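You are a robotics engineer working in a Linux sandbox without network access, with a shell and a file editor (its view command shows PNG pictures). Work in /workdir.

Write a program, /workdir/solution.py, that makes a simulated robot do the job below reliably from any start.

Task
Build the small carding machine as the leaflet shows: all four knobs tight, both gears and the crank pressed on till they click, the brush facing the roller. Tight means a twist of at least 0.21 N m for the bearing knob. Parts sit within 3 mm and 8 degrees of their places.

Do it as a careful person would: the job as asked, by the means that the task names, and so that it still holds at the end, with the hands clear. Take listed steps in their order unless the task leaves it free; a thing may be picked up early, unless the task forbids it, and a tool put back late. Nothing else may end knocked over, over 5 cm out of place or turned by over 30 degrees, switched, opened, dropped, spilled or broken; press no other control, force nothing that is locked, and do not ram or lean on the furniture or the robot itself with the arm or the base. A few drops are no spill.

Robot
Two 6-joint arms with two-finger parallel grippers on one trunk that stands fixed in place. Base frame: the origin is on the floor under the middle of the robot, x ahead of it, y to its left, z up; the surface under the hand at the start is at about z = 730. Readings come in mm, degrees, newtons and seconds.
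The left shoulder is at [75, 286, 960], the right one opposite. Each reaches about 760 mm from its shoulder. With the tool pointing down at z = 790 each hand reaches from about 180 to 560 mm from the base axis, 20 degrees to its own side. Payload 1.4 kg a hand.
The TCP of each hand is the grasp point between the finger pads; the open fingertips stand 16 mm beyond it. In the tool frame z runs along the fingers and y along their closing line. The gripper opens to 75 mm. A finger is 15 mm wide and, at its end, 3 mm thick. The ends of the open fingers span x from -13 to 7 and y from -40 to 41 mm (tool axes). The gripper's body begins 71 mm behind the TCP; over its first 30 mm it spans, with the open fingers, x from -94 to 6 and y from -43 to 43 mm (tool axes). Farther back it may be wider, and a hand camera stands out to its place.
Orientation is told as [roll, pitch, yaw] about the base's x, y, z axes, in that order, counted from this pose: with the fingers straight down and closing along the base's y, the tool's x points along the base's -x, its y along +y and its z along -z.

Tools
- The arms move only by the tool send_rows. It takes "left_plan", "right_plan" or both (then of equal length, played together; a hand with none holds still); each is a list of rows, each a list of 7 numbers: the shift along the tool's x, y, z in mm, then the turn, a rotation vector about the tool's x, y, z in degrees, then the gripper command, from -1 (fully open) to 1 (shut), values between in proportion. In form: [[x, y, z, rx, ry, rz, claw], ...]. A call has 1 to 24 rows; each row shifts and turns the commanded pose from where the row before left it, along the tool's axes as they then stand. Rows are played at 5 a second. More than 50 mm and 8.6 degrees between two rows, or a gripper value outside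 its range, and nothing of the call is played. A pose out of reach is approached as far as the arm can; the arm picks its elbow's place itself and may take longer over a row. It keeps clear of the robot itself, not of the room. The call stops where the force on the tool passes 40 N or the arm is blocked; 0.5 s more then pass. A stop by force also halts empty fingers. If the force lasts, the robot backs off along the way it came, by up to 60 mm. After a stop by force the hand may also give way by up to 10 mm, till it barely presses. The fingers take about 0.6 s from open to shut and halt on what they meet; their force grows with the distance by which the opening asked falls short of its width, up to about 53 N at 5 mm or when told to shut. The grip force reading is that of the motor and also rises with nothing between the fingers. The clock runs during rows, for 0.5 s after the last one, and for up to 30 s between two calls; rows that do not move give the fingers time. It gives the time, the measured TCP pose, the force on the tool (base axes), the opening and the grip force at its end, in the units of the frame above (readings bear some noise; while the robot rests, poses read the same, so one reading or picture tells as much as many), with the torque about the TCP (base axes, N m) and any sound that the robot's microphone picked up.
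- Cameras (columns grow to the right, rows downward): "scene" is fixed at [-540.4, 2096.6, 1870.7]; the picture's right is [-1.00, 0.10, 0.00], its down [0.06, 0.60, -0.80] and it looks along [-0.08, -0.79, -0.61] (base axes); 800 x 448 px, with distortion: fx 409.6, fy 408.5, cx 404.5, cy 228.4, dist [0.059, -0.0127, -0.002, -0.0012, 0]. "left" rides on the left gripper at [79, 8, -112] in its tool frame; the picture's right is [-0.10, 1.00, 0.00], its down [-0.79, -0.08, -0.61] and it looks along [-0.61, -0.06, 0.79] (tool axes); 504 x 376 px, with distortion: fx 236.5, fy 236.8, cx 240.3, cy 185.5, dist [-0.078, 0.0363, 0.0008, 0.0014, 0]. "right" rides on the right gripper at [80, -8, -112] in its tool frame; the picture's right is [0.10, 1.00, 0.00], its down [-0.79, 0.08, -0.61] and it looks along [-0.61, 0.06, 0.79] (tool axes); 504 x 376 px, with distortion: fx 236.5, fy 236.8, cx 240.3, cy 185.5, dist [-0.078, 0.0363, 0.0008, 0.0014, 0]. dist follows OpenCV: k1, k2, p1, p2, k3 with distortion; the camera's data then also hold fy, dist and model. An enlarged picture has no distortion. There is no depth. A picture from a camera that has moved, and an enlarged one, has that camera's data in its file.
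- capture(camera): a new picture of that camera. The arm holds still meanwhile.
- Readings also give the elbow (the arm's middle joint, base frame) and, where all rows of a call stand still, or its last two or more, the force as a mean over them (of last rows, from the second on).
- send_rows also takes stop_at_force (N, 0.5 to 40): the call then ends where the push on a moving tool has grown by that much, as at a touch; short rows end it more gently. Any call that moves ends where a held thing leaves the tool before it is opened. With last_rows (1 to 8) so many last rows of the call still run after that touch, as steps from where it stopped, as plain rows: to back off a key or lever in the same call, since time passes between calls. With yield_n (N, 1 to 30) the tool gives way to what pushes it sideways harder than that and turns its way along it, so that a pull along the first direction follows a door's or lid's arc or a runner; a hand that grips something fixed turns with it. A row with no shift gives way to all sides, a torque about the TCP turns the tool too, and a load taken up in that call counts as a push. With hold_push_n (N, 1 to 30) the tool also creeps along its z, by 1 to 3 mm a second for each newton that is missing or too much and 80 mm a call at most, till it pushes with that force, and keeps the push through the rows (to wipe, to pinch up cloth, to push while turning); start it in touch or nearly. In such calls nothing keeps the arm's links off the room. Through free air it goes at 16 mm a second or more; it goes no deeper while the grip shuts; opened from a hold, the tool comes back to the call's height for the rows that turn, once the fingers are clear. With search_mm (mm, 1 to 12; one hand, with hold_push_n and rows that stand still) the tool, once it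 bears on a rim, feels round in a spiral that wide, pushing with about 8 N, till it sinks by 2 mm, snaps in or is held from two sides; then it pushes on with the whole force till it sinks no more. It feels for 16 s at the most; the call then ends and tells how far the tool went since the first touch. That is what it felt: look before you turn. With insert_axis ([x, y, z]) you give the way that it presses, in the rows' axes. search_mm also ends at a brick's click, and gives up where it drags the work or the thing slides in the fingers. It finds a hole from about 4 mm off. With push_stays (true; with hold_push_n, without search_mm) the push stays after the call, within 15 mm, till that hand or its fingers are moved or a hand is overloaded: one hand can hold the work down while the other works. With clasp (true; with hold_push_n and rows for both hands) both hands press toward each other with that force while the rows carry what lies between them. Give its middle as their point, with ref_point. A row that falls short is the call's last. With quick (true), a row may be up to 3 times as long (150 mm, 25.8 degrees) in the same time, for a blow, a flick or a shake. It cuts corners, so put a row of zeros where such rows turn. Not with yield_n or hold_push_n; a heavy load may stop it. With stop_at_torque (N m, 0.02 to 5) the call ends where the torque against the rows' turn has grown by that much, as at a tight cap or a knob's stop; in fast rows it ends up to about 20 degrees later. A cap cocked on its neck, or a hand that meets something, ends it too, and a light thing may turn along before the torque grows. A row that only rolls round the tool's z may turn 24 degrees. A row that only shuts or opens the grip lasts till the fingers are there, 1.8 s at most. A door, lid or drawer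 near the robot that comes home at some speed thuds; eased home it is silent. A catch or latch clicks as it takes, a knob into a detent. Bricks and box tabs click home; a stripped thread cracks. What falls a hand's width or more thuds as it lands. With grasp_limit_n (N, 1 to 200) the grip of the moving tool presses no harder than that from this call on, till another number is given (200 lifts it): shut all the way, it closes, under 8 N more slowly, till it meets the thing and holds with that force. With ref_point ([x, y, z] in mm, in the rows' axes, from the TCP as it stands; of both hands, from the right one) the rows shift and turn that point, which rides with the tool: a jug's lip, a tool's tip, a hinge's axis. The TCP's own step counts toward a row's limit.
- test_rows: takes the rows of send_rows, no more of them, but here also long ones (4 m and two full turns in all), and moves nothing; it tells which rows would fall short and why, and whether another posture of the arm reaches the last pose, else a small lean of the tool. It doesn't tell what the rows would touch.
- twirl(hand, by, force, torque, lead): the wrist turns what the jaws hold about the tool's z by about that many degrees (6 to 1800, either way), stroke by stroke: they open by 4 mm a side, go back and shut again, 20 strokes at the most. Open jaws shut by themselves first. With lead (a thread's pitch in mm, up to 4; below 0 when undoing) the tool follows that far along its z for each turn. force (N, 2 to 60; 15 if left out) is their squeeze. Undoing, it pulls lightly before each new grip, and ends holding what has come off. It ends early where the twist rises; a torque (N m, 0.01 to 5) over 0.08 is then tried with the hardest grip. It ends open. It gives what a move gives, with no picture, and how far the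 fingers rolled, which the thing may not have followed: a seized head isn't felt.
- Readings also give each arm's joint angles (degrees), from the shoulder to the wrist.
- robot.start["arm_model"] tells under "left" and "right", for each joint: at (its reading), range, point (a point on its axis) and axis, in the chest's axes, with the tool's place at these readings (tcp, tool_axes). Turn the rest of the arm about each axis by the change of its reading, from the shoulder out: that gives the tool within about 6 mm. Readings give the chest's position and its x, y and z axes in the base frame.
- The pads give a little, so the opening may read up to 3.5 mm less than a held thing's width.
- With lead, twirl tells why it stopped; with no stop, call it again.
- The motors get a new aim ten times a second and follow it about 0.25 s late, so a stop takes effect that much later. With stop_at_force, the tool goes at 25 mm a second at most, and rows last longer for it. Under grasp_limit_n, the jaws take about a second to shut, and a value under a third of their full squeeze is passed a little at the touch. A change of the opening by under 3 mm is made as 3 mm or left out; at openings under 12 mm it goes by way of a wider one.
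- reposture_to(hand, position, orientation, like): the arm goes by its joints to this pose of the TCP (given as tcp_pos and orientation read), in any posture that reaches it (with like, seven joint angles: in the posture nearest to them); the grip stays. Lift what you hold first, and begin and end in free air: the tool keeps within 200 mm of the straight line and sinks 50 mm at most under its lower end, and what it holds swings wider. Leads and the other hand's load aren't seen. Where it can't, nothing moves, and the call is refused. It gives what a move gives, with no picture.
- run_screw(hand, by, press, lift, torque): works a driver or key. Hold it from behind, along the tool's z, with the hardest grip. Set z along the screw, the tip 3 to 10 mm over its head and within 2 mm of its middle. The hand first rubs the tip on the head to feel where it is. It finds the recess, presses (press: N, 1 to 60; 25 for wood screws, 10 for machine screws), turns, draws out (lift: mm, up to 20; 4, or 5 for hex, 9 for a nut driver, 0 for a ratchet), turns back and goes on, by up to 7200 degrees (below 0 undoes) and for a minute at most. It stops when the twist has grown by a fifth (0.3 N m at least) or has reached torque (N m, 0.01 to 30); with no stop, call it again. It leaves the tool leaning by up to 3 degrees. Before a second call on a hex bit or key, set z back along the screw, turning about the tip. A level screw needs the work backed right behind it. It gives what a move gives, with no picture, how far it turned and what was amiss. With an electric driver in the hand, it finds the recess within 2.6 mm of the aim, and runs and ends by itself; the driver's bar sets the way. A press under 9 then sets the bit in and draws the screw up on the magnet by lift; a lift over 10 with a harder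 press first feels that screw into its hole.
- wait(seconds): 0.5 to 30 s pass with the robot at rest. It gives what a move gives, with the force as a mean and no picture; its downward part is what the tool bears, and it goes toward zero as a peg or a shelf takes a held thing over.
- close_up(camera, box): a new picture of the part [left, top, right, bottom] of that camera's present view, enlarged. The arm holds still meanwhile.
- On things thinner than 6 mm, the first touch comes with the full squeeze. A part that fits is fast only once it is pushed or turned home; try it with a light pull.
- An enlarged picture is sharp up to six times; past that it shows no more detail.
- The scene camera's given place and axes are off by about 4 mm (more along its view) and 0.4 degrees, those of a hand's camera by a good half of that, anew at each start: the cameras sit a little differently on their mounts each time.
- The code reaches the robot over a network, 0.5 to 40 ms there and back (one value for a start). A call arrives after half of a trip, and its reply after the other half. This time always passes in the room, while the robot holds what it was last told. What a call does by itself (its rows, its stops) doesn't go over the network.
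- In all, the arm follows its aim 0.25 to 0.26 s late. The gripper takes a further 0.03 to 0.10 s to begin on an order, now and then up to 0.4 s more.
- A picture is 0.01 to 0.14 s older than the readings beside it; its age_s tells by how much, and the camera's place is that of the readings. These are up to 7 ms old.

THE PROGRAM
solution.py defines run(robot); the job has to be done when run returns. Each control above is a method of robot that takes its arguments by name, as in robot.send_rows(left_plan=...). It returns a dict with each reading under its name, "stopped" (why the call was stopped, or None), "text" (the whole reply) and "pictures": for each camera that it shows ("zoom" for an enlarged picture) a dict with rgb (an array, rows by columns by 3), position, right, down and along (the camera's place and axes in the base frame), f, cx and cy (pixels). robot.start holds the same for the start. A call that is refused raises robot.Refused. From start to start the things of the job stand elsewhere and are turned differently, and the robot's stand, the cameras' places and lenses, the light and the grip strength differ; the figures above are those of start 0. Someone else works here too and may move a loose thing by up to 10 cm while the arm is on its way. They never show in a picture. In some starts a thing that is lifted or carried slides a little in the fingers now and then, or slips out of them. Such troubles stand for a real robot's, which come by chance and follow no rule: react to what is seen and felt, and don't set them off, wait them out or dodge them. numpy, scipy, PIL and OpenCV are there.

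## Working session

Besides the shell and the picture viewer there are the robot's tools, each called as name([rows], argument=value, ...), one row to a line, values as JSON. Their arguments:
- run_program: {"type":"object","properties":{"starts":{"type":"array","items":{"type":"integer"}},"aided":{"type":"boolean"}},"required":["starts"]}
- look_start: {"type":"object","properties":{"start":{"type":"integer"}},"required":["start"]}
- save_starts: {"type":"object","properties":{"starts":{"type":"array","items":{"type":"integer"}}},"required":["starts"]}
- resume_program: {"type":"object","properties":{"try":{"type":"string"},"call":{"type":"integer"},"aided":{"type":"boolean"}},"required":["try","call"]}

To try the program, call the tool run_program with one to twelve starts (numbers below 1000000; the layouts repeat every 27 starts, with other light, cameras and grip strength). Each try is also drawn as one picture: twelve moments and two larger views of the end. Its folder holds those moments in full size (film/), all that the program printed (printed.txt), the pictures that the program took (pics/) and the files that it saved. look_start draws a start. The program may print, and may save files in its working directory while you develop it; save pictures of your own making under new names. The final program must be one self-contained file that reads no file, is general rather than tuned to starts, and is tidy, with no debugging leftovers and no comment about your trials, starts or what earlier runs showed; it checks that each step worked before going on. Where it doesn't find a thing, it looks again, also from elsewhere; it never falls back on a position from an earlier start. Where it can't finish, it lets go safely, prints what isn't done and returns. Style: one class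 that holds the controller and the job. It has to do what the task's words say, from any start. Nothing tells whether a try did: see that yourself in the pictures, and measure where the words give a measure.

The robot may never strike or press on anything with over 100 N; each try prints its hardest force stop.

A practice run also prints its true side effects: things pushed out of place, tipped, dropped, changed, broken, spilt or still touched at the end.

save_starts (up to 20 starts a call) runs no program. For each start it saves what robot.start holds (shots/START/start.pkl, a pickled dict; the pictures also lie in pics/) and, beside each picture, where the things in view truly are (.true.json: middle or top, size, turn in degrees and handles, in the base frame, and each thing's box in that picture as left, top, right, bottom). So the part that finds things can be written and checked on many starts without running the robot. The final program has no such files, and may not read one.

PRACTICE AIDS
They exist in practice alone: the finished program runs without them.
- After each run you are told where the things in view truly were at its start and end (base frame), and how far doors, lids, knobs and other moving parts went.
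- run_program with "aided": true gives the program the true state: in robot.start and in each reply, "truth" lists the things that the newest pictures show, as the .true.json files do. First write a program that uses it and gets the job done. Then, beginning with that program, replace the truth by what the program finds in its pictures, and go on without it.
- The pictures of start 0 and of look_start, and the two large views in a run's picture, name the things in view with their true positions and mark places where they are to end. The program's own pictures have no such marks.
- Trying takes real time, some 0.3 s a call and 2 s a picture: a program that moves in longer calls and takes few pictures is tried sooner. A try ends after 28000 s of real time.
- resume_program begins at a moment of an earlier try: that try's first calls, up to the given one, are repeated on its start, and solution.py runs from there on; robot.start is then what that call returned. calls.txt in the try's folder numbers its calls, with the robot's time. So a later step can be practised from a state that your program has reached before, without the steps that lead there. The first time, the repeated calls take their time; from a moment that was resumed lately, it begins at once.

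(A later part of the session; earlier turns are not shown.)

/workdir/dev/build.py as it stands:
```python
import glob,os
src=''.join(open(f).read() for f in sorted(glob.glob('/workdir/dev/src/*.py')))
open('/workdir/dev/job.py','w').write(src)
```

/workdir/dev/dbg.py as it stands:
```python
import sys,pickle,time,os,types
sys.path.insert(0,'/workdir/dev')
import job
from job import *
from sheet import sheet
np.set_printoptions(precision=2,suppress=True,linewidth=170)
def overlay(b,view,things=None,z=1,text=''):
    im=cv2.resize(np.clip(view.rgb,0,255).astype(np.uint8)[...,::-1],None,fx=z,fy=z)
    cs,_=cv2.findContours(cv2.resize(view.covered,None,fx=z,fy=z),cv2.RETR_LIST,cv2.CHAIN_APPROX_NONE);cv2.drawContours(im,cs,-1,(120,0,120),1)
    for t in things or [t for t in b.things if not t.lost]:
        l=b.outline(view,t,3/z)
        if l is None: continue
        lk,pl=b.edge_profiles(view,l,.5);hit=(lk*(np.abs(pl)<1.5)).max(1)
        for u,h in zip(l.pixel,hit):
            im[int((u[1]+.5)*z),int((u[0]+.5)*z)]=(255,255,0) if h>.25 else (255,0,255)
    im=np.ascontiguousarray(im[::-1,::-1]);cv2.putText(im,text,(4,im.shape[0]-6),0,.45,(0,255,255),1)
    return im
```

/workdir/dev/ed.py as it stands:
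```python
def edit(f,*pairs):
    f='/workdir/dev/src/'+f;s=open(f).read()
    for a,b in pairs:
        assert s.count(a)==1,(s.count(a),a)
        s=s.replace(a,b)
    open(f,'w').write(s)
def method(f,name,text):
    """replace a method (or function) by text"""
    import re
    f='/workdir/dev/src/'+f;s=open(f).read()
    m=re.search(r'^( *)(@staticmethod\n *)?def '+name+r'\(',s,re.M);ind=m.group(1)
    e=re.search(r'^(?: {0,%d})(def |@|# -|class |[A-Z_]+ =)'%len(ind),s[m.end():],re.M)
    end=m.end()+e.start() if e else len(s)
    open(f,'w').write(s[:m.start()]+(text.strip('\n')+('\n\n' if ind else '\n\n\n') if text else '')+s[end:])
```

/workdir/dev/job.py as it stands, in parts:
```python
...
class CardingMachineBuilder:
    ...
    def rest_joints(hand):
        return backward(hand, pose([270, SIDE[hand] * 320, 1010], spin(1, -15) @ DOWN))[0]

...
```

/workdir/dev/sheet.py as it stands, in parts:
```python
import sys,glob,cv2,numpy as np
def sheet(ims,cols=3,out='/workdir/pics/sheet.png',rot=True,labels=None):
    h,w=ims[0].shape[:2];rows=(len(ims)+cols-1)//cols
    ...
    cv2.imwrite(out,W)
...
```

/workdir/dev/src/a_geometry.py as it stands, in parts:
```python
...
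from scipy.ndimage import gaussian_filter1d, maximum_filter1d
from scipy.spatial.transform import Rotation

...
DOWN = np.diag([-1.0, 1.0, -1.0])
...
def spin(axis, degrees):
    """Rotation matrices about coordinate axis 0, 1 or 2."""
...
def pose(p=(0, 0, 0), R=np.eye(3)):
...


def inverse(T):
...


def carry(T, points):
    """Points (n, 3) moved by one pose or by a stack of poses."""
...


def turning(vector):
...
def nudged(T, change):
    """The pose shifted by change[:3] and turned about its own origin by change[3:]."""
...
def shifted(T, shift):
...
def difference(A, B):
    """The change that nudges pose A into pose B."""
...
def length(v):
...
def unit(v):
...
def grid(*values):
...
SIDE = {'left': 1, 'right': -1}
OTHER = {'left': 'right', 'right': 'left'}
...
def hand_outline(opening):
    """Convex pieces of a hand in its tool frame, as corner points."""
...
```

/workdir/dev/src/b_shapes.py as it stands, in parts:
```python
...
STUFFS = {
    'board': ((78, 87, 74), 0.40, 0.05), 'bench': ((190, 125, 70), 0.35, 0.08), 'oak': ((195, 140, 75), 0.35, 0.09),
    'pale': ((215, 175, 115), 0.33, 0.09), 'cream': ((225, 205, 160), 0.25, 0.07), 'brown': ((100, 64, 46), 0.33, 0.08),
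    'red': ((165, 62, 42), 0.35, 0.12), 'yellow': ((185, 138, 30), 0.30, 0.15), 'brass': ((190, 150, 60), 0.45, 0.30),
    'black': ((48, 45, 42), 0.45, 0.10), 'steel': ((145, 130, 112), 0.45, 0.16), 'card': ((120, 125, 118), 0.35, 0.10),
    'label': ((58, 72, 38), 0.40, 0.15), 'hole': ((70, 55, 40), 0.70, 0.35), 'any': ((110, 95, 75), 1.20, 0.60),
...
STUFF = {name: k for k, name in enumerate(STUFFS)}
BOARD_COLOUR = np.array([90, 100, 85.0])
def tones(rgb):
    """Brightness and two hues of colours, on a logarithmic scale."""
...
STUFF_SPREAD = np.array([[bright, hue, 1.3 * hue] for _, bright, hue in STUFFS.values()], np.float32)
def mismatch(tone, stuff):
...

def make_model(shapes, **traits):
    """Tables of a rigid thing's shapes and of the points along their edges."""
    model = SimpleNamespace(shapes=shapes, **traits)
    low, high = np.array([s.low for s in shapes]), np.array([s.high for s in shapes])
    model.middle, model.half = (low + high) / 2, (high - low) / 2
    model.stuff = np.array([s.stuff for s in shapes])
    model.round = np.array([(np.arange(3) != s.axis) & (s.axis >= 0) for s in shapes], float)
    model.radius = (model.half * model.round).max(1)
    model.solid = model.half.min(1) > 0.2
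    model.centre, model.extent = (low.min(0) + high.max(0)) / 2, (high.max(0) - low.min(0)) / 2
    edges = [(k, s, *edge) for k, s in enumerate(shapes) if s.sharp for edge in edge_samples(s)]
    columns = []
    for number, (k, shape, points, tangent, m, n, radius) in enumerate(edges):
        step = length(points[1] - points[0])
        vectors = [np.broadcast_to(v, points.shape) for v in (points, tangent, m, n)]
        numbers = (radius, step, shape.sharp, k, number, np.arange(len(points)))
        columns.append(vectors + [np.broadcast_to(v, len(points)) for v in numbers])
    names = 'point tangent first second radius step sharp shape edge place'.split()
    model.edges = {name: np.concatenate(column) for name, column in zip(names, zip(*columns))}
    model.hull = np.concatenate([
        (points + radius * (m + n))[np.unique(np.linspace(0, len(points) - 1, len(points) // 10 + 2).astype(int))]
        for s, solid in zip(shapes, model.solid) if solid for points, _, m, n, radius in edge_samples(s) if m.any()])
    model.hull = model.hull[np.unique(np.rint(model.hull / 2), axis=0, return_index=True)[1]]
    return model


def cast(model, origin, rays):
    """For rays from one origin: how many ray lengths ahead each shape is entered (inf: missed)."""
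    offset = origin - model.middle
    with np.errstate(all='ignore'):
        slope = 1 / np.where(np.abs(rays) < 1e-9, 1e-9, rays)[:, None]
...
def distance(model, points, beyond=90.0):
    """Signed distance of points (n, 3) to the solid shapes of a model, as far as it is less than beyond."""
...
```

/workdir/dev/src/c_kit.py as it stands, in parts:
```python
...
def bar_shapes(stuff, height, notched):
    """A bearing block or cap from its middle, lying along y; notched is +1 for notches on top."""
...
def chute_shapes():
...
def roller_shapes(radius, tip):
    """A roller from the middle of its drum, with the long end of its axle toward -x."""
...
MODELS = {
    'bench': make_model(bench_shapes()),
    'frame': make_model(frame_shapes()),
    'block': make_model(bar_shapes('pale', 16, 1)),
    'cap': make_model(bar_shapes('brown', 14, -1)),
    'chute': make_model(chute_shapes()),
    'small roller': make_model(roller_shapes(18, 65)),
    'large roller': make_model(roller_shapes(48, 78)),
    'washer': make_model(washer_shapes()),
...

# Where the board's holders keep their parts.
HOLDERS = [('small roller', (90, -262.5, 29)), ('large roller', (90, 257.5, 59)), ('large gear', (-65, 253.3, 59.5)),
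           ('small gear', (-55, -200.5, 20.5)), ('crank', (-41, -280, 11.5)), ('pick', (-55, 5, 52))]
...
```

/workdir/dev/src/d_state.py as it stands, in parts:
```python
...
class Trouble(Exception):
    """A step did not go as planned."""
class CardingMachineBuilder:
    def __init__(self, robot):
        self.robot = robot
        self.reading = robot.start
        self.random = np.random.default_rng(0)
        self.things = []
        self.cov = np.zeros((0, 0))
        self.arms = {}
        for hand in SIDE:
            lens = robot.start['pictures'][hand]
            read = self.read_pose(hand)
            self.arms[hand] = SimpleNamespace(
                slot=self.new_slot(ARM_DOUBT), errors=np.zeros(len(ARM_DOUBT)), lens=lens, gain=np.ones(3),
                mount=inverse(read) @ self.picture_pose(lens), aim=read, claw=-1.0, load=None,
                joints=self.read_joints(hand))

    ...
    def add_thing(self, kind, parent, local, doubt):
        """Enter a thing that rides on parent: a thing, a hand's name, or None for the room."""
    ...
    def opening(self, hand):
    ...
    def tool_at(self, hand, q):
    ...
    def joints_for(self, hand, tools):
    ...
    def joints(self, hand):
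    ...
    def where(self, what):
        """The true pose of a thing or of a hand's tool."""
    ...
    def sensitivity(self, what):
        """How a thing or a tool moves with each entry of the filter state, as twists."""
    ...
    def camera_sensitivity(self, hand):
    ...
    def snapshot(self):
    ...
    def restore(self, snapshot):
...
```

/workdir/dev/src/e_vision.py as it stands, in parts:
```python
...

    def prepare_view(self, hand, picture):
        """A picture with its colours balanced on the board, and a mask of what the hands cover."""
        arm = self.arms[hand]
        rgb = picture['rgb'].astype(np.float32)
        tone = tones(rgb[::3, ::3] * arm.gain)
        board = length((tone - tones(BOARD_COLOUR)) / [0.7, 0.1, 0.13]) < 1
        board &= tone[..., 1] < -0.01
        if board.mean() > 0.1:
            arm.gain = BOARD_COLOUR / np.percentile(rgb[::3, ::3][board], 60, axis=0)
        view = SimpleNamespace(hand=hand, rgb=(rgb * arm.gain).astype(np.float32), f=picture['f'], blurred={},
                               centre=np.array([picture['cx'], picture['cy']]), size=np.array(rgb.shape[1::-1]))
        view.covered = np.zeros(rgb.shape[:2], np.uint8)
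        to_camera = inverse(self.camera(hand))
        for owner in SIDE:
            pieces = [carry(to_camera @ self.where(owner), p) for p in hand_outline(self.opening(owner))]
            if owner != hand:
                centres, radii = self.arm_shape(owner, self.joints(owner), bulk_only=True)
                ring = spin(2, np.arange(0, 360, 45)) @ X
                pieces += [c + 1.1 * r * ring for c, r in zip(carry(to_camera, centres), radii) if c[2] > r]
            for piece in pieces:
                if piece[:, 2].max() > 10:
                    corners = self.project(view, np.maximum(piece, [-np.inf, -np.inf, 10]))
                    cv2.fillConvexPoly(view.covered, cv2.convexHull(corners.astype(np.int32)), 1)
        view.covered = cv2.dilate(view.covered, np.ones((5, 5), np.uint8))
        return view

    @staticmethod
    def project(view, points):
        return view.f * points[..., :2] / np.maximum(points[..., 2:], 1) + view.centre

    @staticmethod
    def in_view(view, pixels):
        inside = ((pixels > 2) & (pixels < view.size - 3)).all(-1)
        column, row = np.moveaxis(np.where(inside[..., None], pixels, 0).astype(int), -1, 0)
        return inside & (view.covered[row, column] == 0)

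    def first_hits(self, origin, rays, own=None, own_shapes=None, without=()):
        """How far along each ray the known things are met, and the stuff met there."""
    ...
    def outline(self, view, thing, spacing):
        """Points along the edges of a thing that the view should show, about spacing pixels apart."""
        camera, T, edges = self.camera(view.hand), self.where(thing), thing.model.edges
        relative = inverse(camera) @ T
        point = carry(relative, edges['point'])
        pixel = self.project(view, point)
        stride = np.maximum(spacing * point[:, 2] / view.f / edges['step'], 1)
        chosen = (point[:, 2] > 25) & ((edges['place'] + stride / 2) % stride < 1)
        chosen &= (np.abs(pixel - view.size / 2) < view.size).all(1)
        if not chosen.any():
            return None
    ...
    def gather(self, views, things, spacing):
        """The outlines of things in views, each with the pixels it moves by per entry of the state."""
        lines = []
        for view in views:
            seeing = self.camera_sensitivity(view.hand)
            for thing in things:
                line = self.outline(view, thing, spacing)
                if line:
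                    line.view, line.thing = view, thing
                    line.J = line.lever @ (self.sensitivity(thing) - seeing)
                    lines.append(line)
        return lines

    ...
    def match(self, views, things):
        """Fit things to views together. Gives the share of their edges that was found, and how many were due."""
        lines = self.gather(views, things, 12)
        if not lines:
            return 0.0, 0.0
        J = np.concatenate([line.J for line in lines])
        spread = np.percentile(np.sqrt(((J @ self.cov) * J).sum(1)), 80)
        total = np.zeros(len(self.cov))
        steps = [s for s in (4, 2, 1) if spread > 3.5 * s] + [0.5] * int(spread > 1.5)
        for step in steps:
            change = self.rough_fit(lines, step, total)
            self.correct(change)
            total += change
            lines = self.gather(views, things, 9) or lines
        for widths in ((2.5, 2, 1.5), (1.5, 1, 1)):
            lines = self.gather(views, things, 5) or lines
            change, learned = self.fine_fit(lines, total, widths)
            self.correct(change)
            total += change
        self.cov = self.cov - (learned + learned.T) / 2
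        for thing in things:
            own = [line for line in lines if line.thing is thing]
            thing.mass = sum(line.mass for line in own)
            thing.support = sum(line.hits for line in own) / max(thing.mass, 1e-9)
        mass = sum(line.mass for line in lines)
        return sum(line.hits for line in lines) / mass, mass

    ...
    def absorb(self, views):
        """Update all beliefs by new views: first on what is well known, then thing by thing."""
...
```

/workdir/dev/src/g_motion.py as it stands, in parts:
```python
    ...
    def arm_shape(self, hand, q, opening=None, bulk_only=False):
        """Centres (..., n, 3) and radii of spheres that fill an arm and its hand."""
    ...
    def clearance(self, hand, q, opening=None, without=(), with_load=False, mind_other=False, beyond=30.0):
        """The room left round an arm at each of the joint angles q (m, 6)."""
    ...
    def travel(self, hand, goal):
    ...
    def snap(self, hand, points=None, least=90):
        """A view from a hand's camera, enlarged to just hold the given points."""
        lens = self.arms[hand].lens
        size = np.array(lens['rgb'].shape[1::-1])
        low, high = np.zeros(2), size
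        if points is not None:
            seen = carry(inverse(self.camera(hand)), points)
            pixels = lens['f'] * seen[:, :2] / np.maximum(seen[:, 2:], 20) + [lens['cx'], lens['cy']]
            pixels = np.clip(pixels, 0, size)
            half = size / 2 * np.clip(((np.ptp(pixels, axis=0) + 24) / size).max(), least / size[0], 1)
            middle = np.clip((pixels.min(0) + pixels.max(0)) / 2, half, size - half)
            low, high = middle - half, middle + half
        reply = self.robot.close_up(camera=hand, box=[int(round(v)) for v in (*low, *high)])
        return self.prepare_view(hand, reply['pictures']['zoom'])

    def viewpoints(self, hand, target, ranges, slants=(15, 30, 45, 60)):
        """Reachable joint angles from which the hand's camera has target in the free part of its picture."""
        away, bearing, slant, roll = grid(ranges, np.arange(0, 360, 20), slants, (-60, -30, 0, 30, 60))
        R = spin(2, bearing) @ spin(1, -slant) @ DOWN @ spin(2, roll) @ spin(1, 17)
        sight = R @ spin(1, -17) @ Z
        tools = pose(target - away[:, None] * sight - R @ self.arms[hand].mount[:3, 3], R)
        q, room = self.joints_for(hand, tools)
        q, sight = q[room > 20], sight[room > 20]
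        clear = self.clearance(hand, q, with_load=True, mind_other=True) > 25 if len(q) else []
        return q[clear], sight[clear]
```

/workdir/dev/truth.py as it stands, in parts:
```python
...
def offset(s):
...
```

View /workdir/pics/sheet.png

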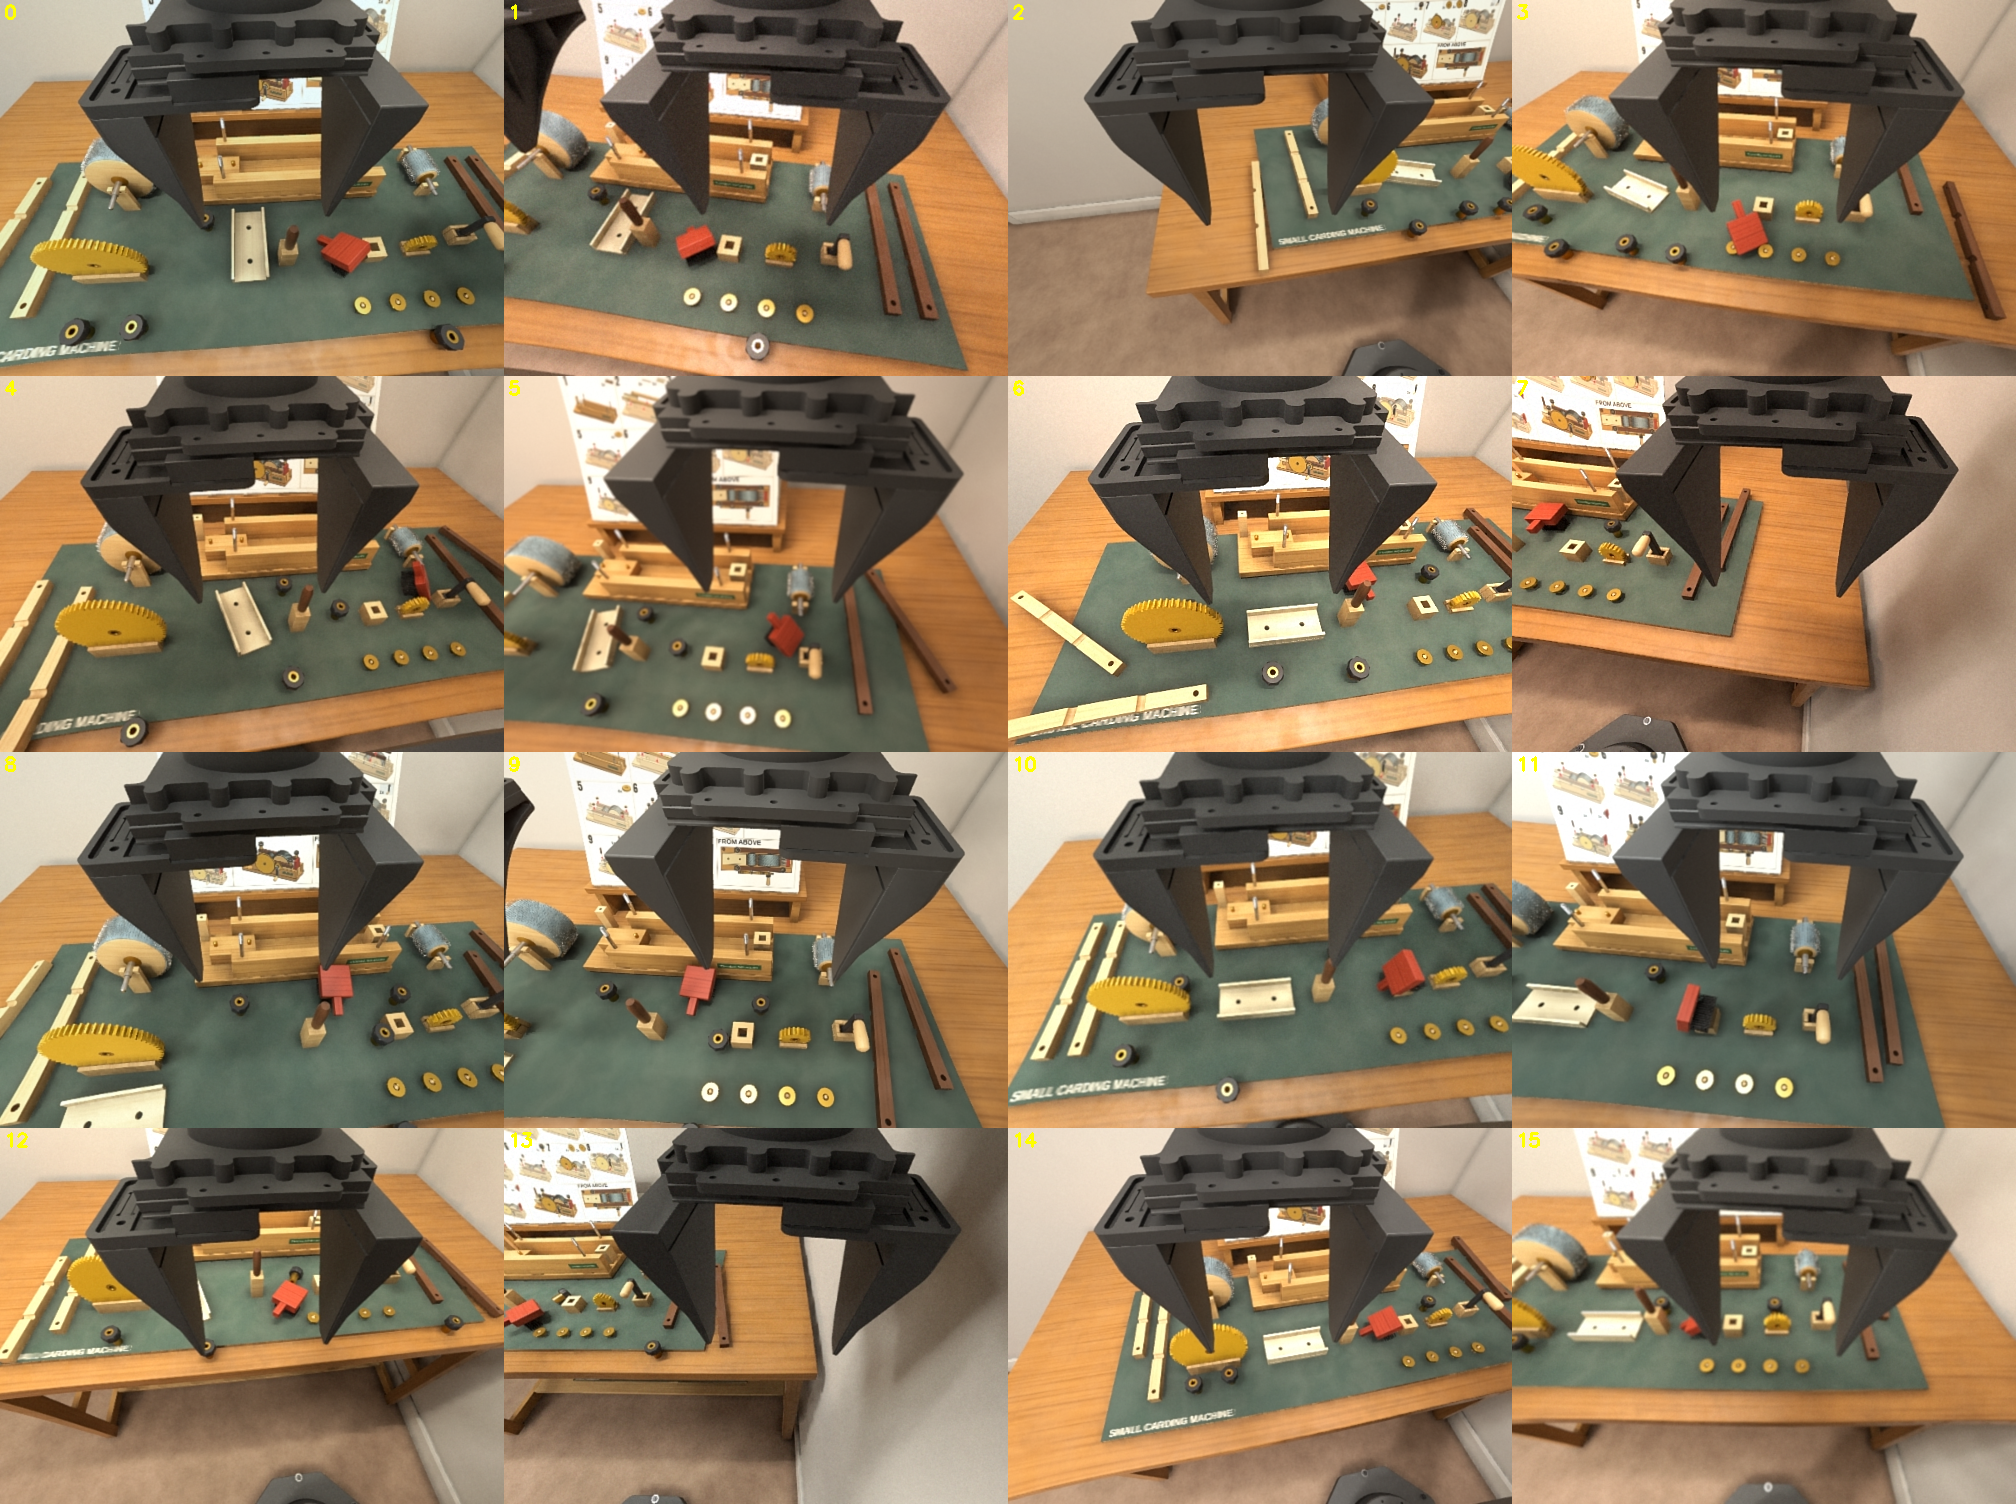

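```bash
cd /workdir/dev; cat > e1.py <<'E'
from ed import *
edit('a_geometry.py',("from scipy.spatial.transform import Rotation","from scipy.spatial import ConvexHull\nfrom scipy.spatial.transform import Rotation"))
edit('b_shapes.py',
("def make_model(shapes, **traits):",'''def skin_samples(shape, spacing):
    """Yields each face as points, their normals and the area that each stands for."""
    middle, half = (shape.low + shape.high) / 2, (shape.high - shape.low) / 2
    cells = np.clip(np.rint(2 * half / spacing), 1 if shape.axis < 0 else 2, 60)
    for a, side in itertools.product(range(3), (-1, 1)):
        spots = np.stack(grid(*[[side] if k == a else (2 * np.arange(n) + 1) / n - 1 for k, n in enumerate(cells)]), 1)
        normals = np.tile(side * np.eye(3)[a], (len(spots), 1))
        if shape.axis >= 0:
            radial = spots * (np.arange(3) != shape.axis)
            spots += unit(radial) * np.abs(radial).max(1, keepdims=True) - radial
            normals = normals if a == shape.axis else unit(radial)
        yield middle + spots * half, normals, np.full(len(spots), 4 * half.prod() / half[a] / len(spots))


def make_model(shapes, guises=(np.eye(3),), **traits):'''),
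('''    """Tables of a rigid thing's shapes and of the points along their edges."""
    model = SimpleNamespace(shapes=shapes, **traits)''','''    """Tables of a rigid thing's shapes, edges and skin; guises are turns after which it looks much the same."""
    model = SimpleNamespace(shapes=shapes, guises=guises, **traits)'''),
("""return_index=True)[1]]
    return model""","""return_index=True)[1]]
    coloured = [s for s, solid in zip(shapes, model.solid) if solid and s.stuff != STUFF['any']]
    spacing = np.sqrt(sum(area.sum() for s in coloured for _, _, area in skin_samples(s, 99)) / 400)
    faces = [(*face, np.full(len(face[0]), s.stuff)) for s in coloured for face in skin_samples(s, spacing)]
    point, normal, area, stuff = map(np.concatenate, zip(*faces))
    bare = distance(model, point + 0.5 * normal) > 0
    model.skin = SimpleNamespace(point=point[bare], normal=normal[bare], area=area[bare], stuff=stuff[bare])
    return model"""))
edit('c_kit.py',
("make_model(bar_shapes('pale', 16, 1))","make_model(bar_shapes('pale', 16, 1), spin(1, [0, 90, 180, 270]))"),
("make_model(bar_shapes('brown', 14, -1))","make_model(bar_shapes('brown', 14, -1), spin(1, [0, 90, 180, 270]))"),
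("make_model(chute_shapes())","make_model(chute_shapes(), spin(1, [0, 180]))"),
("make_model(roller_shapes(18, 65))","make_model(roller_shapes(18, 65), spin(2, [0, 180]))"),
("make_model(roller_shapes(48, 78))","make_model(roller_shapes(48, 78), spin(2, [0, 180]))"))
method('e_vision.py','prepare_view','''
    def prepare_view(self, hand, picture):
        """A picture with its colours balanced, and a mask of what the hands cover."""
        rgb = (picture['rgb'] * self.arms[hand].gain).astype(np.float32)
        view = SimpleNamespace(hand=hand, rgb=rgb, f=picture['f'], blurred={}, on_bench=None,
                               centre=np.array([picture['cx'], picture['cy']]), size=np.array(rgb.shape[1::-1]))
        view.covered = np.zeros(rgb.shape[:2], np.uint8)
        to_camera = inverse(self.camera(hand))
        for owner in SIDE:
            pieces = [carry(to_camera @ self.where(owner), p) for p in hand_outline(self.opening(owner))]
            if owner != hand:
                centres, radii = self.arm_shape(owner, self.joints(owner), bulk_only=True)
                ring = spin(2, np.arange(0, 360, 45)) @ X
                pieces += [c + 1.1 * r * ring for c, r in zip(carry(to_camera, centres), radii) if c[2] > r]
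            for piece in pieces:
                if piece[:, 2].max() > 10:
                    corners = self.project(view, np.maximum(piece, [-np.inf, -np.inf, 10]))
                    cv2.fillConvexPoly(view.covered, cv2.convexHull(corners.astype(np.int32)), 1)
        view.covered = cv2.dilate(view.covered, np.ones((5, 5), np.uint8))
        return view

    def balance(self, hand, picture):
        """Set a camera's colour gains by the green of the board."""
        tone = tones(picture['rgb'])
        green = (tone[..., 1] < 0) & (tone[..., 2] - tone[..., 1] > 0.12) & (np.abs(tone[..., 0] - 4.55) < 0.55)
        if green.mean() > 0.02:
            self.arms[hand].gain = BOARD_COLOUR / np.median(picture['rgb'][green], axis=0)

    def keep(self, view):
        """Tie a view to the bench, so that it stays of use when the arm has moved on."""
        view.on_bench = inverse(self.where(self.bench)) @ self.camera(view.hand)
        return view

    def eye(self, view):
        return self.camera(view.hand) if view.on_bench is None else self.where(self.bench) @ view.on_bench
''')
edit('e_vision.py',
("camera, T, edges = self.camera(view.hand), self.where(thing)","camera, T, edges = self.eye(view), self.where(thing)"),
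("seeing = self.camera_sensitivity(view.hand)","seeing = self.camera_sensitivity(view.hand) if view.on_bench is None else self.sensitivity(self.bench)"),
("for s in (4, 2, 1) if","for s in (8, 4, 2, 1) if"))
edit('d_state.py',("        self.things = []\n","        self.things = []\n        self.bench = self.frame = None\n"))
method('g_motion.py','viewpoints','''
    def viewpoints(self, hand, points, ranges, through=(), unlike=()):
        """Joint angles from which the hand's camera sees the points, the best first.

        The things in through hide nothing; lines of sight like those in unlike are avoided.
        """
        arm, target = self.arms[hand], points.mean(0)
        away, bearing, slant, roll = grid(ranges, np.arange(0, 360, 20), (12, 27, 42, 57, 72), (-60, -30, 0, 30, 60))
        R = spin(2, bearing) @ spin(1, -slant) @ DOWN @ spin(2, roll) @ spin(1, 17)
        sight = R @ spin(1, -17) @ Z
        q, room = self.joints_for(hand, pose(target - away[:, None] * sight - R @ arm.mount[:3, 3], R))
        cameras = self.tool_at(hand, q) @ arm.mount
        seen = carry(inverse(cameras), points)
        across, down = seen[..., 0] / seen[..., 2], seen[..., 1] / seen[..., 2]
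        framed = (np.abs(across) < 1) & (down > -0.77) & (down < -0.12)
        cost = away / 250 + slant / 90 + length(q - self.joints(hand)) / 120
        for earlier in unlike:
            cost += 2 * np.exp(-(length(sight - earlier) / 0.5) ** 2)
        chosen = np.flatnonzero(room > 20)
        chosen = chosen[np.argsort((cost - 4 * framed.mean(1))[chosen])[:150]]
        if len(chosen):
            chosen = chosen[self.clearance(hand, q[chosen], with_load=True, mind_other=True) > 25][:50]
        centres, radii = self.arm_shape(OTHER[hand], self.joints(OTHER[hand]))
        for k in chosen:
            origin = cameras[k, :3, 3]
            rays = points - origin
            along = np.clip((centres - origin) @ rays.T / (rays ** 2).sum(1), 0, 1)
            free = (length(origin + along[..., None] * rays - centres[:, None]) > radii[:, None]).all(0)
            free &= self.first_hits(origin, rays, without=through)[0] > 1 - 3 / length(rays)
            cost[k] -= 5 * (framed[k] & free).mean()
        return q[chosen[np.argsort(cost[chosen])]]

    def look_at(self, hand, points, ranges, through=(), unlike=()):
        """Bring a hand's camera to a good place and take in a view of the points."""
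        for q in self.viewpoints(hand, points, ranges, through, unlike)[:6]:
            try:
                self.travel(hand, q)
            except Trouble:
                continue
            view = self.snap(hand, points)
            self.absorb([view])
            view.sight = unit(points.mean(0) - self.camera(hand)[:3, 3])
            return self.keep(view)
        raise Trouble(f'the {hand} camera has no place to look from')
''')
edit('g_motion.py',("""        reply = self.robot.close_up(camera=hand, box=[int(round(v)) for v in (*low, *high)])
        return self.prepare_view(hand, reply['pictures']['zoom'])""","""        picture = self.robot.close_up(camera=hand, box=[int(round(v)) for v in (*low, *high)])['pictures']['zoom']
        if self.bench is None:
            self.balance(hand, picture)
        return self.prepare_view(hand, picture)"""))
open('src/f_finding.py','w').write('''    # ------------------------------------------------------------ finding

    def surprise(self, view):
        """On a coarse raster: the depth of what is known, and how much better each stuff explains the colour."""
        tone = tones(cv2.resize(view.rgb, tuple(view.size // 4), interpolation=cv2.INTER_AREA))
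        rows, columns = np.indices(tone.shape[:2])
        pixels = np.stack([columns, rows], -1).reshape(-1, 2) * 4 + 1.5
        camera = self.eye(view)
        rays = np.c_[(pixels - view.centre) / view.f, np.ones(len(pixels))] @ camera[:3, :3].T
        depth, expected = (v.reshape(rows.shape) for v in self.first_hits(camera[:3, 3], rays))
        likely = np.exp(-mismatch(tone[..., None, :], slice(None)) / 2) / STUFF_SPREAD.prod(1)
        likely = (likely + 0.5 * likely[..., STUFF['any'], None] + 0.01).transpose(2, 0, 1)
        known = [likely[k] * cv2.dilate(np.uint8(expected == k), np.ones((3, 3))) for k in np.unique(expected)]
        ratio = np.clip(np.log(likely / np.max(known, 0)), -3, 3) * self.in_view(view, pixels).reshape(rows.shape)
        return SimpleNamespace(view=view, camera=camera, rays=rays, depth=depth, ratio=ratio)

    def colour_score(self, model, poses, maps):
        """How well a model's skin at each pose explains colours that nothing known explains; 1 is a full view."""
        skin, score = model.skin, np.zeros(len(poses))
        for m in maps:
            relative = inverse(m.camera) @ poses
            middle = carry(relative, [model.centre])[:, 0]
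            reach = m.view.size / 2 + (m.view.f * length(model.extent) / np.maximum(middle[:, 2:], 1))
            near = np.flatnonzero((np.abs(self.project(m.view, middle) - m.view.size / 2) < reach).all(1))
            point = carry(relative[near], skin.point)
            cell = np.floor(self.project(m.view, point) / 4).astype(int)
            inside = ((cell >= 0) & (cell < m.view.size // 4)).all(-1) & (point[..., 2] > 20)
            column, row = np.moveaxis(cell * inside[..., None], -1, 0)
            facing = -(skin.normal @ np.swapaxes(relative[near, :3, :3], 1, 2) * unit(point)).sum(-1)
            shown = inside & (facing > 0) & (point[..., 2] < m.depth[row, column] + 8)
            score[near] += (m.ratio[skin.stuff, row, column] * facing * shown) @ skin.area
        return score / (0.75 * skin.area.sum())

    def heights(self):
        """A function that sets poses down on the bare bench or, where piled, on whatever is known to lie there."""
        bench = self.where(self.bench)
        x, y = grid(np.arange(-260, 400, 5.0), np.arange(-640, 700, 5.0))
        top = carry(bench, [1e5 * Z])[0]
        depth = self.first_hits(top, carry(bench, np.c_[x, y, 0 * x]) - top)[0]
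        bare = np.where((np.abs(x) < 165) & (np.abs(y) < 440), 0.0, -9)
        levels = np.stack([bare, np.clip((1 - depth) * 1e5, -9, 140)]).reshape(2, 132, -1)
        levels[1] = cv2.erode(levels[1], np.ones((2, 2)))

        def set_down(model, poses, piled):
            points = carry(inverse(bench) @ poses, model.hull[::len(model.hull) // 120 + 1])
            i, j = np.moveaxis(np.clip(np.rint((points[..., :2] + [260, 640]) / 5), 0, [131, 267]).astype(int), -1, 0)
            return shifted(poses, (levels[piled[:, None], i, j] - points[..., 2]).max(1)[:, None] * Z)
        return set_down

    def evolve(self, poses, tags, score, jitter, settle, apart):
        """Improve poses by random changes that shrink, keeping several distinct ones alive. Best first."""
        for scale in (1, 0.8, 0.6, 0.45, 0.3, 0.2, 0.12, 0):
            poses = settle(poses, tags)
            merit, kept = score(poses), []
            order = np.argsort(-merit)
            while len(order) and len(kept) < 8 + 30 * scale:
                kept.append(order[0])
                order = order[length(difference(poses[order[:1]], poses[order]) / apart) > 0.4 + 0.6 * (scale == 0)]
            parents = np.r_[kept, self.random.choice(kept, int(500 * (scale > 0)))].astype(int)
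            change = self.random.normal(size=(len(parents), 6)) * jitter * scale * (np.arange(len(parents)) >= len(kept))[:, None]
            poses, tags = nudged(poses[parents], change), tags[parents]
        return poses, merit[kept]

    def candidates(self, model, views, near=None):
        """Poses at which a thing that has come to rest might lie, by its colours, with their scores."""
        maps, set_down = [self.surprise(view) for view in views], self.heights()
        level = self.where(self.bench)[2, 3] + np.sort(model.extent)[0]
        common = np.bincount(model.skin.stuff, model.skin.area, len(STUFFS)) > 0.25 * model.skin.area.sum()
        seeds, weights = [], []
        for m in maps:
            ahead = np.minimum((level - m.camera[2, 3]) / np.minimum(m.rays[:, 2], -1e-3), m.depth.ravel())
            seeds.append(m.camera[:3, 3] + ahead[:, None] * m.rays)
            weights.append(np.maximum(cv2.blur(m.ratio[common].max(0), (2, 2)).ravel(), 0) ** 2 * (ahead / m.view.f) ** 2)
        seeds, weights = np.concatenate(seeds), np.concatenate(weights)
        spot = carry(inverse(self.where(self.bench)), seeds)
        weights = weights * (np.abs(spot[:, 0] - 40) < 260) * (np.abs(spot[:, 1]) < 620)
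        weights *= 1 if near is None else np.exp(-(length(seeds - near) / 150) ** 2)
        if not weights.any():
            return [], []
        count, hull = 4000, ConvexHull(model.hull)
        corners = model.hull[hull.simplices]
        area = length(np.cross(corners[:, 1] - corners[:, 0], corners[:, 2] - corners[:, 0]))
        down = hull.equations[self.random.choice(len(area), count, p=area / area.sum()), :3]
        R = spin(2, self.random.uniform(0, 360, count)) @ turning(
            unit(np.cross(down, -Z) + 1e-6 * X) * np.degrees(np.arccos(np.clip(-down[:, 2:], -1, 1))))
        anchors = model.centre + 0.4 * model.extent * self.random.uniform(-1, 1, (count, 3))
        places = seeds[self.random.choice(len(seeds), count, p=weights / weights.sum())]
        poses, centred = pose(places + (R @ (model.centre - anchors)[..., None])[..., 0], R), pose(-model.centre)
        size = length(model.extent)
        tilt, yaw = np.minimum(12, 300 / size), np.minimum(25, 700 / size)
        found, merit = self.evolve(
            poses, (self.random.uniform(size=count) < 0.25).astype(int),
            lambda T: self.colour_score(model, T @ centred, maps) - 0.006 * (T[:, 2, 3] - level),
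            np.array([3 + size / 12] * 3 + [tilt, tilt, yaw]),
            lambda T, piled: set_down(model, T @ centred, piled) @ inverse(centred), np.array([8 + size / 6] * 3 + [70] * 3))
        return found @ centred, merit

    def find_bench(self, views):
        """Find the board by its colours, then let its edges and those of the things on it set the arms right."""
        maps, model = [self.surprise(view) for view in views], MODELS['bench']
        x, y, yaw = grid(np.arange(300, 720, 40), np.arange(-320, 400, 40), np.arange(-24, 25, 8))
        poses, _ = self.evolve(pose(np.c_[x, y, 0 * x + BOARD_HEIGHT], spin(2, yaw)), 0 * x,
                               lambda T: self.colour_score(model, T, maps), np.array([20, 20, 0, 0, 0, 3]),
                               lambda T, _: T, np.array([40] * 3 + [8] * 3))
        self.bench = self.add_thing('bench', None, poses[0], [25, 30, 3, 0.1, 0.1, 3])
        self.frame = self.add_thing('frame', self.bench, FRAME_HOME, [1, 1, 0.1, 0.05, 0.05, 0.3])
        for kind, place in HOLDERS:
            self.add_thing(kind, self.bench, pose(place), [0.7, 0.7, 0.3, 1, 1, 1])
        start, trials = self.snapshot(), []
        for T in poses[:4]:
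            self.restore(start)
            self.bench.local = T
            trials.append((self.match(views, self.things)[0], self.snapshot()))
            if trials[-1][0] > 0.5:
                break
        support, state = max(trials, key=lambda trial: trial[0])
        self.restore(state)
        return support

''')
edit('c_kit.py',("# Where the board's holders","BOARD_HEIGHT = 739\nFRAME_HOME = pose([95, -15, 0])\n\n# Where the board's holders"))
E
python3 e1.py && python3 build.py && cat > t2.py <<'E'
from dbg import *
from truth import offset
ims=[]
for s in range(27):
    st=pickle.load(open(f'/workdir/shots/{s}/start.pkl','rb'))
    b=CardingMachineBuilder(types.SimpleNamespace(start=st));vs=[]
    for h in SIDE:
        p=dict(st['pictures'][h]);K=np.array([[p['f'],0,p['cx']],[0,p.get('fy',p['f']),p['cy']],[0,0,1]]);K2=K.copy();K2[1,1]=p['f']
        p['rgb']=cv2.undistort(p['rgb'],K,np.array(p['dist']),None,K2)
        b.balance(h,p);vs.append(b.prepare_view(h,p))
    t=time.time();sup=b.find_bench(vs)
    print(s,'%.2f'%sup,difference(pose(offset(s)+[540,-30,739]),b.bench.local),'%.1fs'%(time.time()-t),[round(b.match([v],b.things)[0],2) for v in vs])
    ims+=[overlay(b,v,text=str(s)) for v in vs]
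sheet(ims[:16],4,rot=False)
E
python3 t2.py
```

```text
Traceback (most recent call last):
  File "/workdir/dev/t2.py", line 1, in <module>
    from dbg import *
  File "/workdir/dev/dbg.py", line 3, in <module>
    import job
  File "/workdir/dev/job.py", line 459, in <module>
    TRUNK = make_model([rod('any', 2, (0, 0), 75, (0, 1800)), box('any', (-60, 105), (-350, 350), (860, 960))])
  File "/workdir/dev/job.py", line 307, in make_model
    point, normal, area, stuff = map(np.concatenate, zip(*faces))
    ^^^^^^^^^^^^^^^^^^^^^^^^^^
ValueError: not enough values to unpack (expected 4, got 0)
```

```bash
cd /workdir/dev; sed -i "s/TRUNK = make_model(\[rod('any', 2, (0, 0), 75, (0, 1800)), box('any',/TRUNK = make_model([rod('black', 2, (0, 0), 75, (0, 1800)), box('black',/" src/c_kit.py; python3 build.py; python3 t2.py
```

```text
0 0.65 [ 7.83  1.79  0.69 -0.02  0.01  0.47] 1.0s [np.float64(0.61), np.float64(0.67)]
1 0.71 [-4.67  6.13  0.04 -0.    0.    0.3 ] 1.1s [np.float64(0.75), np.float64(0.68)]
2 0.61 [13.22  7.49  0.29 -0.01  0.01 -0.86] 1.0s [np.float64(0.54), np.float64(0.64)]
3 0.76 [-7.59 -2.71 -0.02 -0.01  0.01  1.12] 1.1s [np.float64(0.77), np.float64(0.76)]
4 0.65 [ 8.57 -2.67  1.91  0.01  0.02 -0.2 ] 1.6s [np.float64(0.69), np.float64(0.63)]
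5 0.69 [ 4.17 -0.01  0.67  0.01  0.01  0.82] 1.0s [np.float64(0.71), np.float64(0.65)]
6 0.67 [-7.85 -4.1  -1.71  0.01 -0.01 -0.34] 1.0s [np.float64(0.66), np.float64(0.67)]
7 0.78 [11.39 -7.17  1.68  0.01  0.02 -0.4 ] 1.0s [np.float64(0.77), np.float64(0.79)]
8 0.64 [-4.86  0.26 -1.55 -0.01 -0.01 -0.16] 0.9s [np.float64(0.59), np.float64(0.66)]
9 0.75 [-4.77 -3.1   0.83  0.01  0.02  2.15] 1.7s [np.float64(0.75), np.float64(0.75)]
10 0.67 [-0.87  5.96 -0.01 -0.01  0.    1.79] 2.2s [np.float64(0.67), np.float64(0.67)]
11 0.14 [-112.04 -262.89   -0.46    0.     -0.      0.1 ] 2.0s [np.float64(0.14), np.float64(0.13)]
12 0.65 [-13.92 -12.52  -2.04   0.02  -0.02  -2.8 ] 1.1s [np.float64(0.65), np.float64(0.64)]
13 0.64 [-6.14  5.12 -1.04  0.   -0.    0.51] 0.9s [np.float64(0.67), np.float64(0.59)]
14 0.56 [-14.17 -13.66   1.01  -0.     0.02  -3.76] 1.0s [np.float64(0.77), np.float64(0.22)]
15 0.61 [-6.94  4.98 -0.68 -0.02  0.    1.59] 1.8s [np.float64(0.58), np.float64(0.65)]
16 0.66 [-4.96  2.95 -0.15 -0.01  0.    0.83] 2.2s [np.float64(0.67), np.float64(0.66)]
17 0.66 [ 1.57  2.84  0.41 -0.01  0.01  1.29] 1.1s [np.float64(0.67), np.float64(0.67)]
18 0.61 [-6.95  3.21 -0.23 -0.    0.    1.59] 0.9s [np.float64(0.62), np.float64(0.61)]
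19 0.59 [-8.07 11.77 -0.72  0.   -0.    4.31] 1.1s [np.float64(0.67), np.float64(0.58)]
20 0.61 [ 1.41 -6.09 -0.57  0.01  0.   -0.68] 1.0s [np.float64(0.65), np.float64(0.58)]
21 0.73 [-0.91  2.16  1.09 -0.01  0.02  0.84] 1.9s [np.float64(0.72), np.float64(0.73)]
22 0.73 [ 0.15  0.11  1.08  0.01  0.02 -1.95] 1.8s [np.float64(0.68), np.float64(0.77)]
23 0.68 [-10.03  -2.46  -0.26   0.     0.     0.41] 1.1s [np.float64(0.67), np.float64(0.71)]
24 0.65 [ 0.63  6.65  0.32 -0.01  0.01  0.23] 1.0s [np.float64(0.58), np.float64(0.67)]
25 0.69 [ 7.32 -2.16  0.66 -0.    0.01 -0.44] 1.1s [np.float64(0.7), np.float64(0.71)]
26 0.73 [-4.18  6.23  1.07 -0.    0.02  0.75] 1.0s [np.float64(0.84), np.float64(0.62)]
```

```bash
cd /workdir/dev; cat > e1.py <<'E'
from ed import *
edit('b_shapes.py',("if solid and s.stuff != STUFF['any']]","if solid and s.stuff not in (STUFF['any'], STUFF['bench'])]"))
method('f_finding.py','find_bench','''
    def find_bench(self, views):
        """Find the board by its colours, then let its edges and those of the things on it set the arms right."""
        self.bench = self.add_thing('bench', None, np.eye(4), [25, 30, 3, 0.1, 0.1, 3])
        self.frame = self.add_thing('frame', self.bench, FRAME_HOME, [1, 1, 0.1, 0.05, 0.05, 0.3])
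        for kind, place in HOLDERS:
            self.add_thing(kind, self.bench, pose(place), [0.7, 0.7, 0.3, 1, 1, 1])
        maps = [self.surprise(view, without=self.things) for view in views]
        marks = [(MODELS['bench'], np.eye(4), 4)] + [(t.model, t.local, 1) for t in (self.frame, self.named('large gear')[0])]
        x, y, yaw = grid(np.arange(300, 720, 40), np.arange(-320, 400, 40), np.arange(-24, 25, 8))
        poses, _ = self.evolve(pose(np.c_[x, y, 0 * x + BOARD_HEIGHT], spin(2, yaw)), 0 * x,
                               lambda T: sum(share * self.colour_score(m, T @ local, maps) for m, local, share in marks),
                               np.array([20, 20, 0, 0, 0, 3]), lambda T, _: T, np.array([40] * 3 + [8] * 3))
        start = self.snapshot()
        for T in poses:
            self.restore(start)
            self.bench.local = T
            if all(self.match([view], self.things)[0] > 0.45 for view in views):
                return True
        return False

    def named(self, kind):
        return [thing for thing in self.things if thing.kind == kind]
''')
edit('f_finding.py',("def surprise(self, view):","def surprise(self, view, without=()):"),("self.first_hits(camera[:3, 3], rays))","self.first_hits(camera[:3, 3], rays, without=without))"))
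E
python3 e1.py; python3 build.py; sed -i "s/,\[round(b.match.*$/)/" t2.py; python3 t2.py
cat > ../solution.py <<'E'
import sys;sys.path.insert(0,'/workdir/dev')
from dbg import *
def run(robot):
    b=CardingMachineBuilder(robot)
    ok=b.find_bench([b.snap(h) for h in SIDE]);print(ok,b.bench.local[:3,3])
    assert ok
    for h in SIDE: b.travel(h,b.rest_joints(h))
    views=[];ims=[]
    for h in SIDE:
      seen={}
      for rnd in (0,1):
        for x,y in [(-90,130),(130,130),(130,390),(-90,390)]:
            gx,gy=grid([-115,-40,40,115],[-135,-45,45,135]);pts=carry(b.where(b.bench),np.c_[x+gx,SIDE[h]*y+gy,0*gx+10])
            t=time.process_time()
            v=b.look_at(h,pts,(330,400,480),unlike=[seen[x,y]] if rnd else []);seen[x,y]=v.sight;v.round=rnd
            print(h,x,y,v.sight,'%.1f'%(time.process_time()-t),b.reading['time_s'],' '.join('%s %.2f/%d'%(t.kind,t.support,t.mass) for t in b.things if t.mass>10))
            ims.append(overlay(b,v));views.append(v)
      b.travel(h,b.rest_joints(h))
    for v in views: v.blurred={};v.rgb=np.clip(v.rgb/b.arms[v.hand].gain+.5,0,255).astype(np.uint8)
    print(b.bench.local[:3,3])
    save(b,'survey.pkl',views=views);sheet(ims,4,'s.png',rot=False)
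E
cat >> dbg.py <<'E'
def save(b,f,**extra):
    r=b.robot;b.robot=None;ms=[t.model for t in b.things]
    for t in b.things: t.model=None
    d={k:v for k,v in b.__dict__.items() if not callable(v)};d['reading']={k:v for k,v in b.reading.items() if k!='pictures'}
    pickle.dump((d,extra),open(f,'wb'));b.robot=r
    for t,m in zip(b.things,ms): t.model=m
def load(f,robot=None,cls=None):
    d,extra=pickle.load(open(f,'rb'));b=object.__new__(cls or CardingMachineBuilder);b.__dict__.update(d);b.robot=robot
    for t in b.things: t.model=MODELS[t.kind]
    return b,types.SimpleNamespace(**extra)
E
```

```text
0 1.00 [ 8.    6.74  0.58 -0.02  0.01  1.13] 1.7s
1 1.00 [-1.84  1.02 -0.05 -0.01  0.   -0.53] 1.6s
2 1.00 [ 9.34  0.58  1.09 -0.01  0.01  0.34] 1.5s
3 1.00 [-2.04 -1.85 -0.7  -0.   -0.    0.77] 1.6s
4 1.00 [ 9.29 -2.89  1.82  0.01  0.01 -0.09] 1.6s
5 1.00 [ 5.46 -0.34  0.42  0.01  0.    0.53] 1.4s
6 1.00 [-7.51 -2.7  -1.78  0.01 -0.01 -0.03] 1.7s
7 1.00 [12.3  -7.04  1.56  0.01  0.02  0.03] 1.7s
8 1.00 [-4.05  1.96 -1.34 -0.   -0.01 -0.03] 1.5s
9 1.00 [ 0.56 -2.32  0.17  0.01  0.01  2.01] 1.6s
10 1.00 [-0.32  7.07 -0.01 -0.01  0.    1.69] 1.6s
11 1.00 [-5.06 -0.85 -1.1  -0.   -0.01  0.49] 1.6s
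12 1.00 [-14.49  -7.32  -2.04   0.02  -0.02  -1.67] 1.6s
13 1.00 [-3.61  4.63 -1.16  0.   -0.01  0.09] 1.4s
14 1.00 [ 3.41  3.21 -0.21  0.    0.   -0.7 ] 1.5s
15 1.00 [-5.25  8.47 -0.71 -0.01  0.    1.75] 1.5s
16 1.00 [-4.42  5.76 -0.25 -0.01  0.    1.4 ] 1.7s
17 1.00 [ 2.77  5.83  0.46 -0.01  0.01  1.39] 1.5s
18 1.00 [-6.28 -1.34 -0.65  0.   -0.    1.19] 1.4s
19 1.00 [ 3.59  2.04 -0.05  0.01  0.    2.43] 1.6s
20 1.00 [ 2.73 -7.78 -0.59  0.01  0.   -0.86] 1.5s
21 1.00 [ 4.1   2.19  0.42 -0.01  0.01  0.64] 1.6s
22 1.00 [ 4.79 -2.16  0.47  0.    0.01 -1.9 ] 1.6s
23 1.00 [-8.31 -4.87 -0.1   0.01  0.   -0.48] 1.6s
24 1.00 [ 1.62  5.91  0.17 -0.01  0.    0.38] 1.6s
25 1.00 [ 8.68 -2.02  0.69 -0.    0.01 -0.05] 1.6s
26 1.00 [ 3.82  4.84  0.64 -0.    0.01  0.19] 1.4s
```

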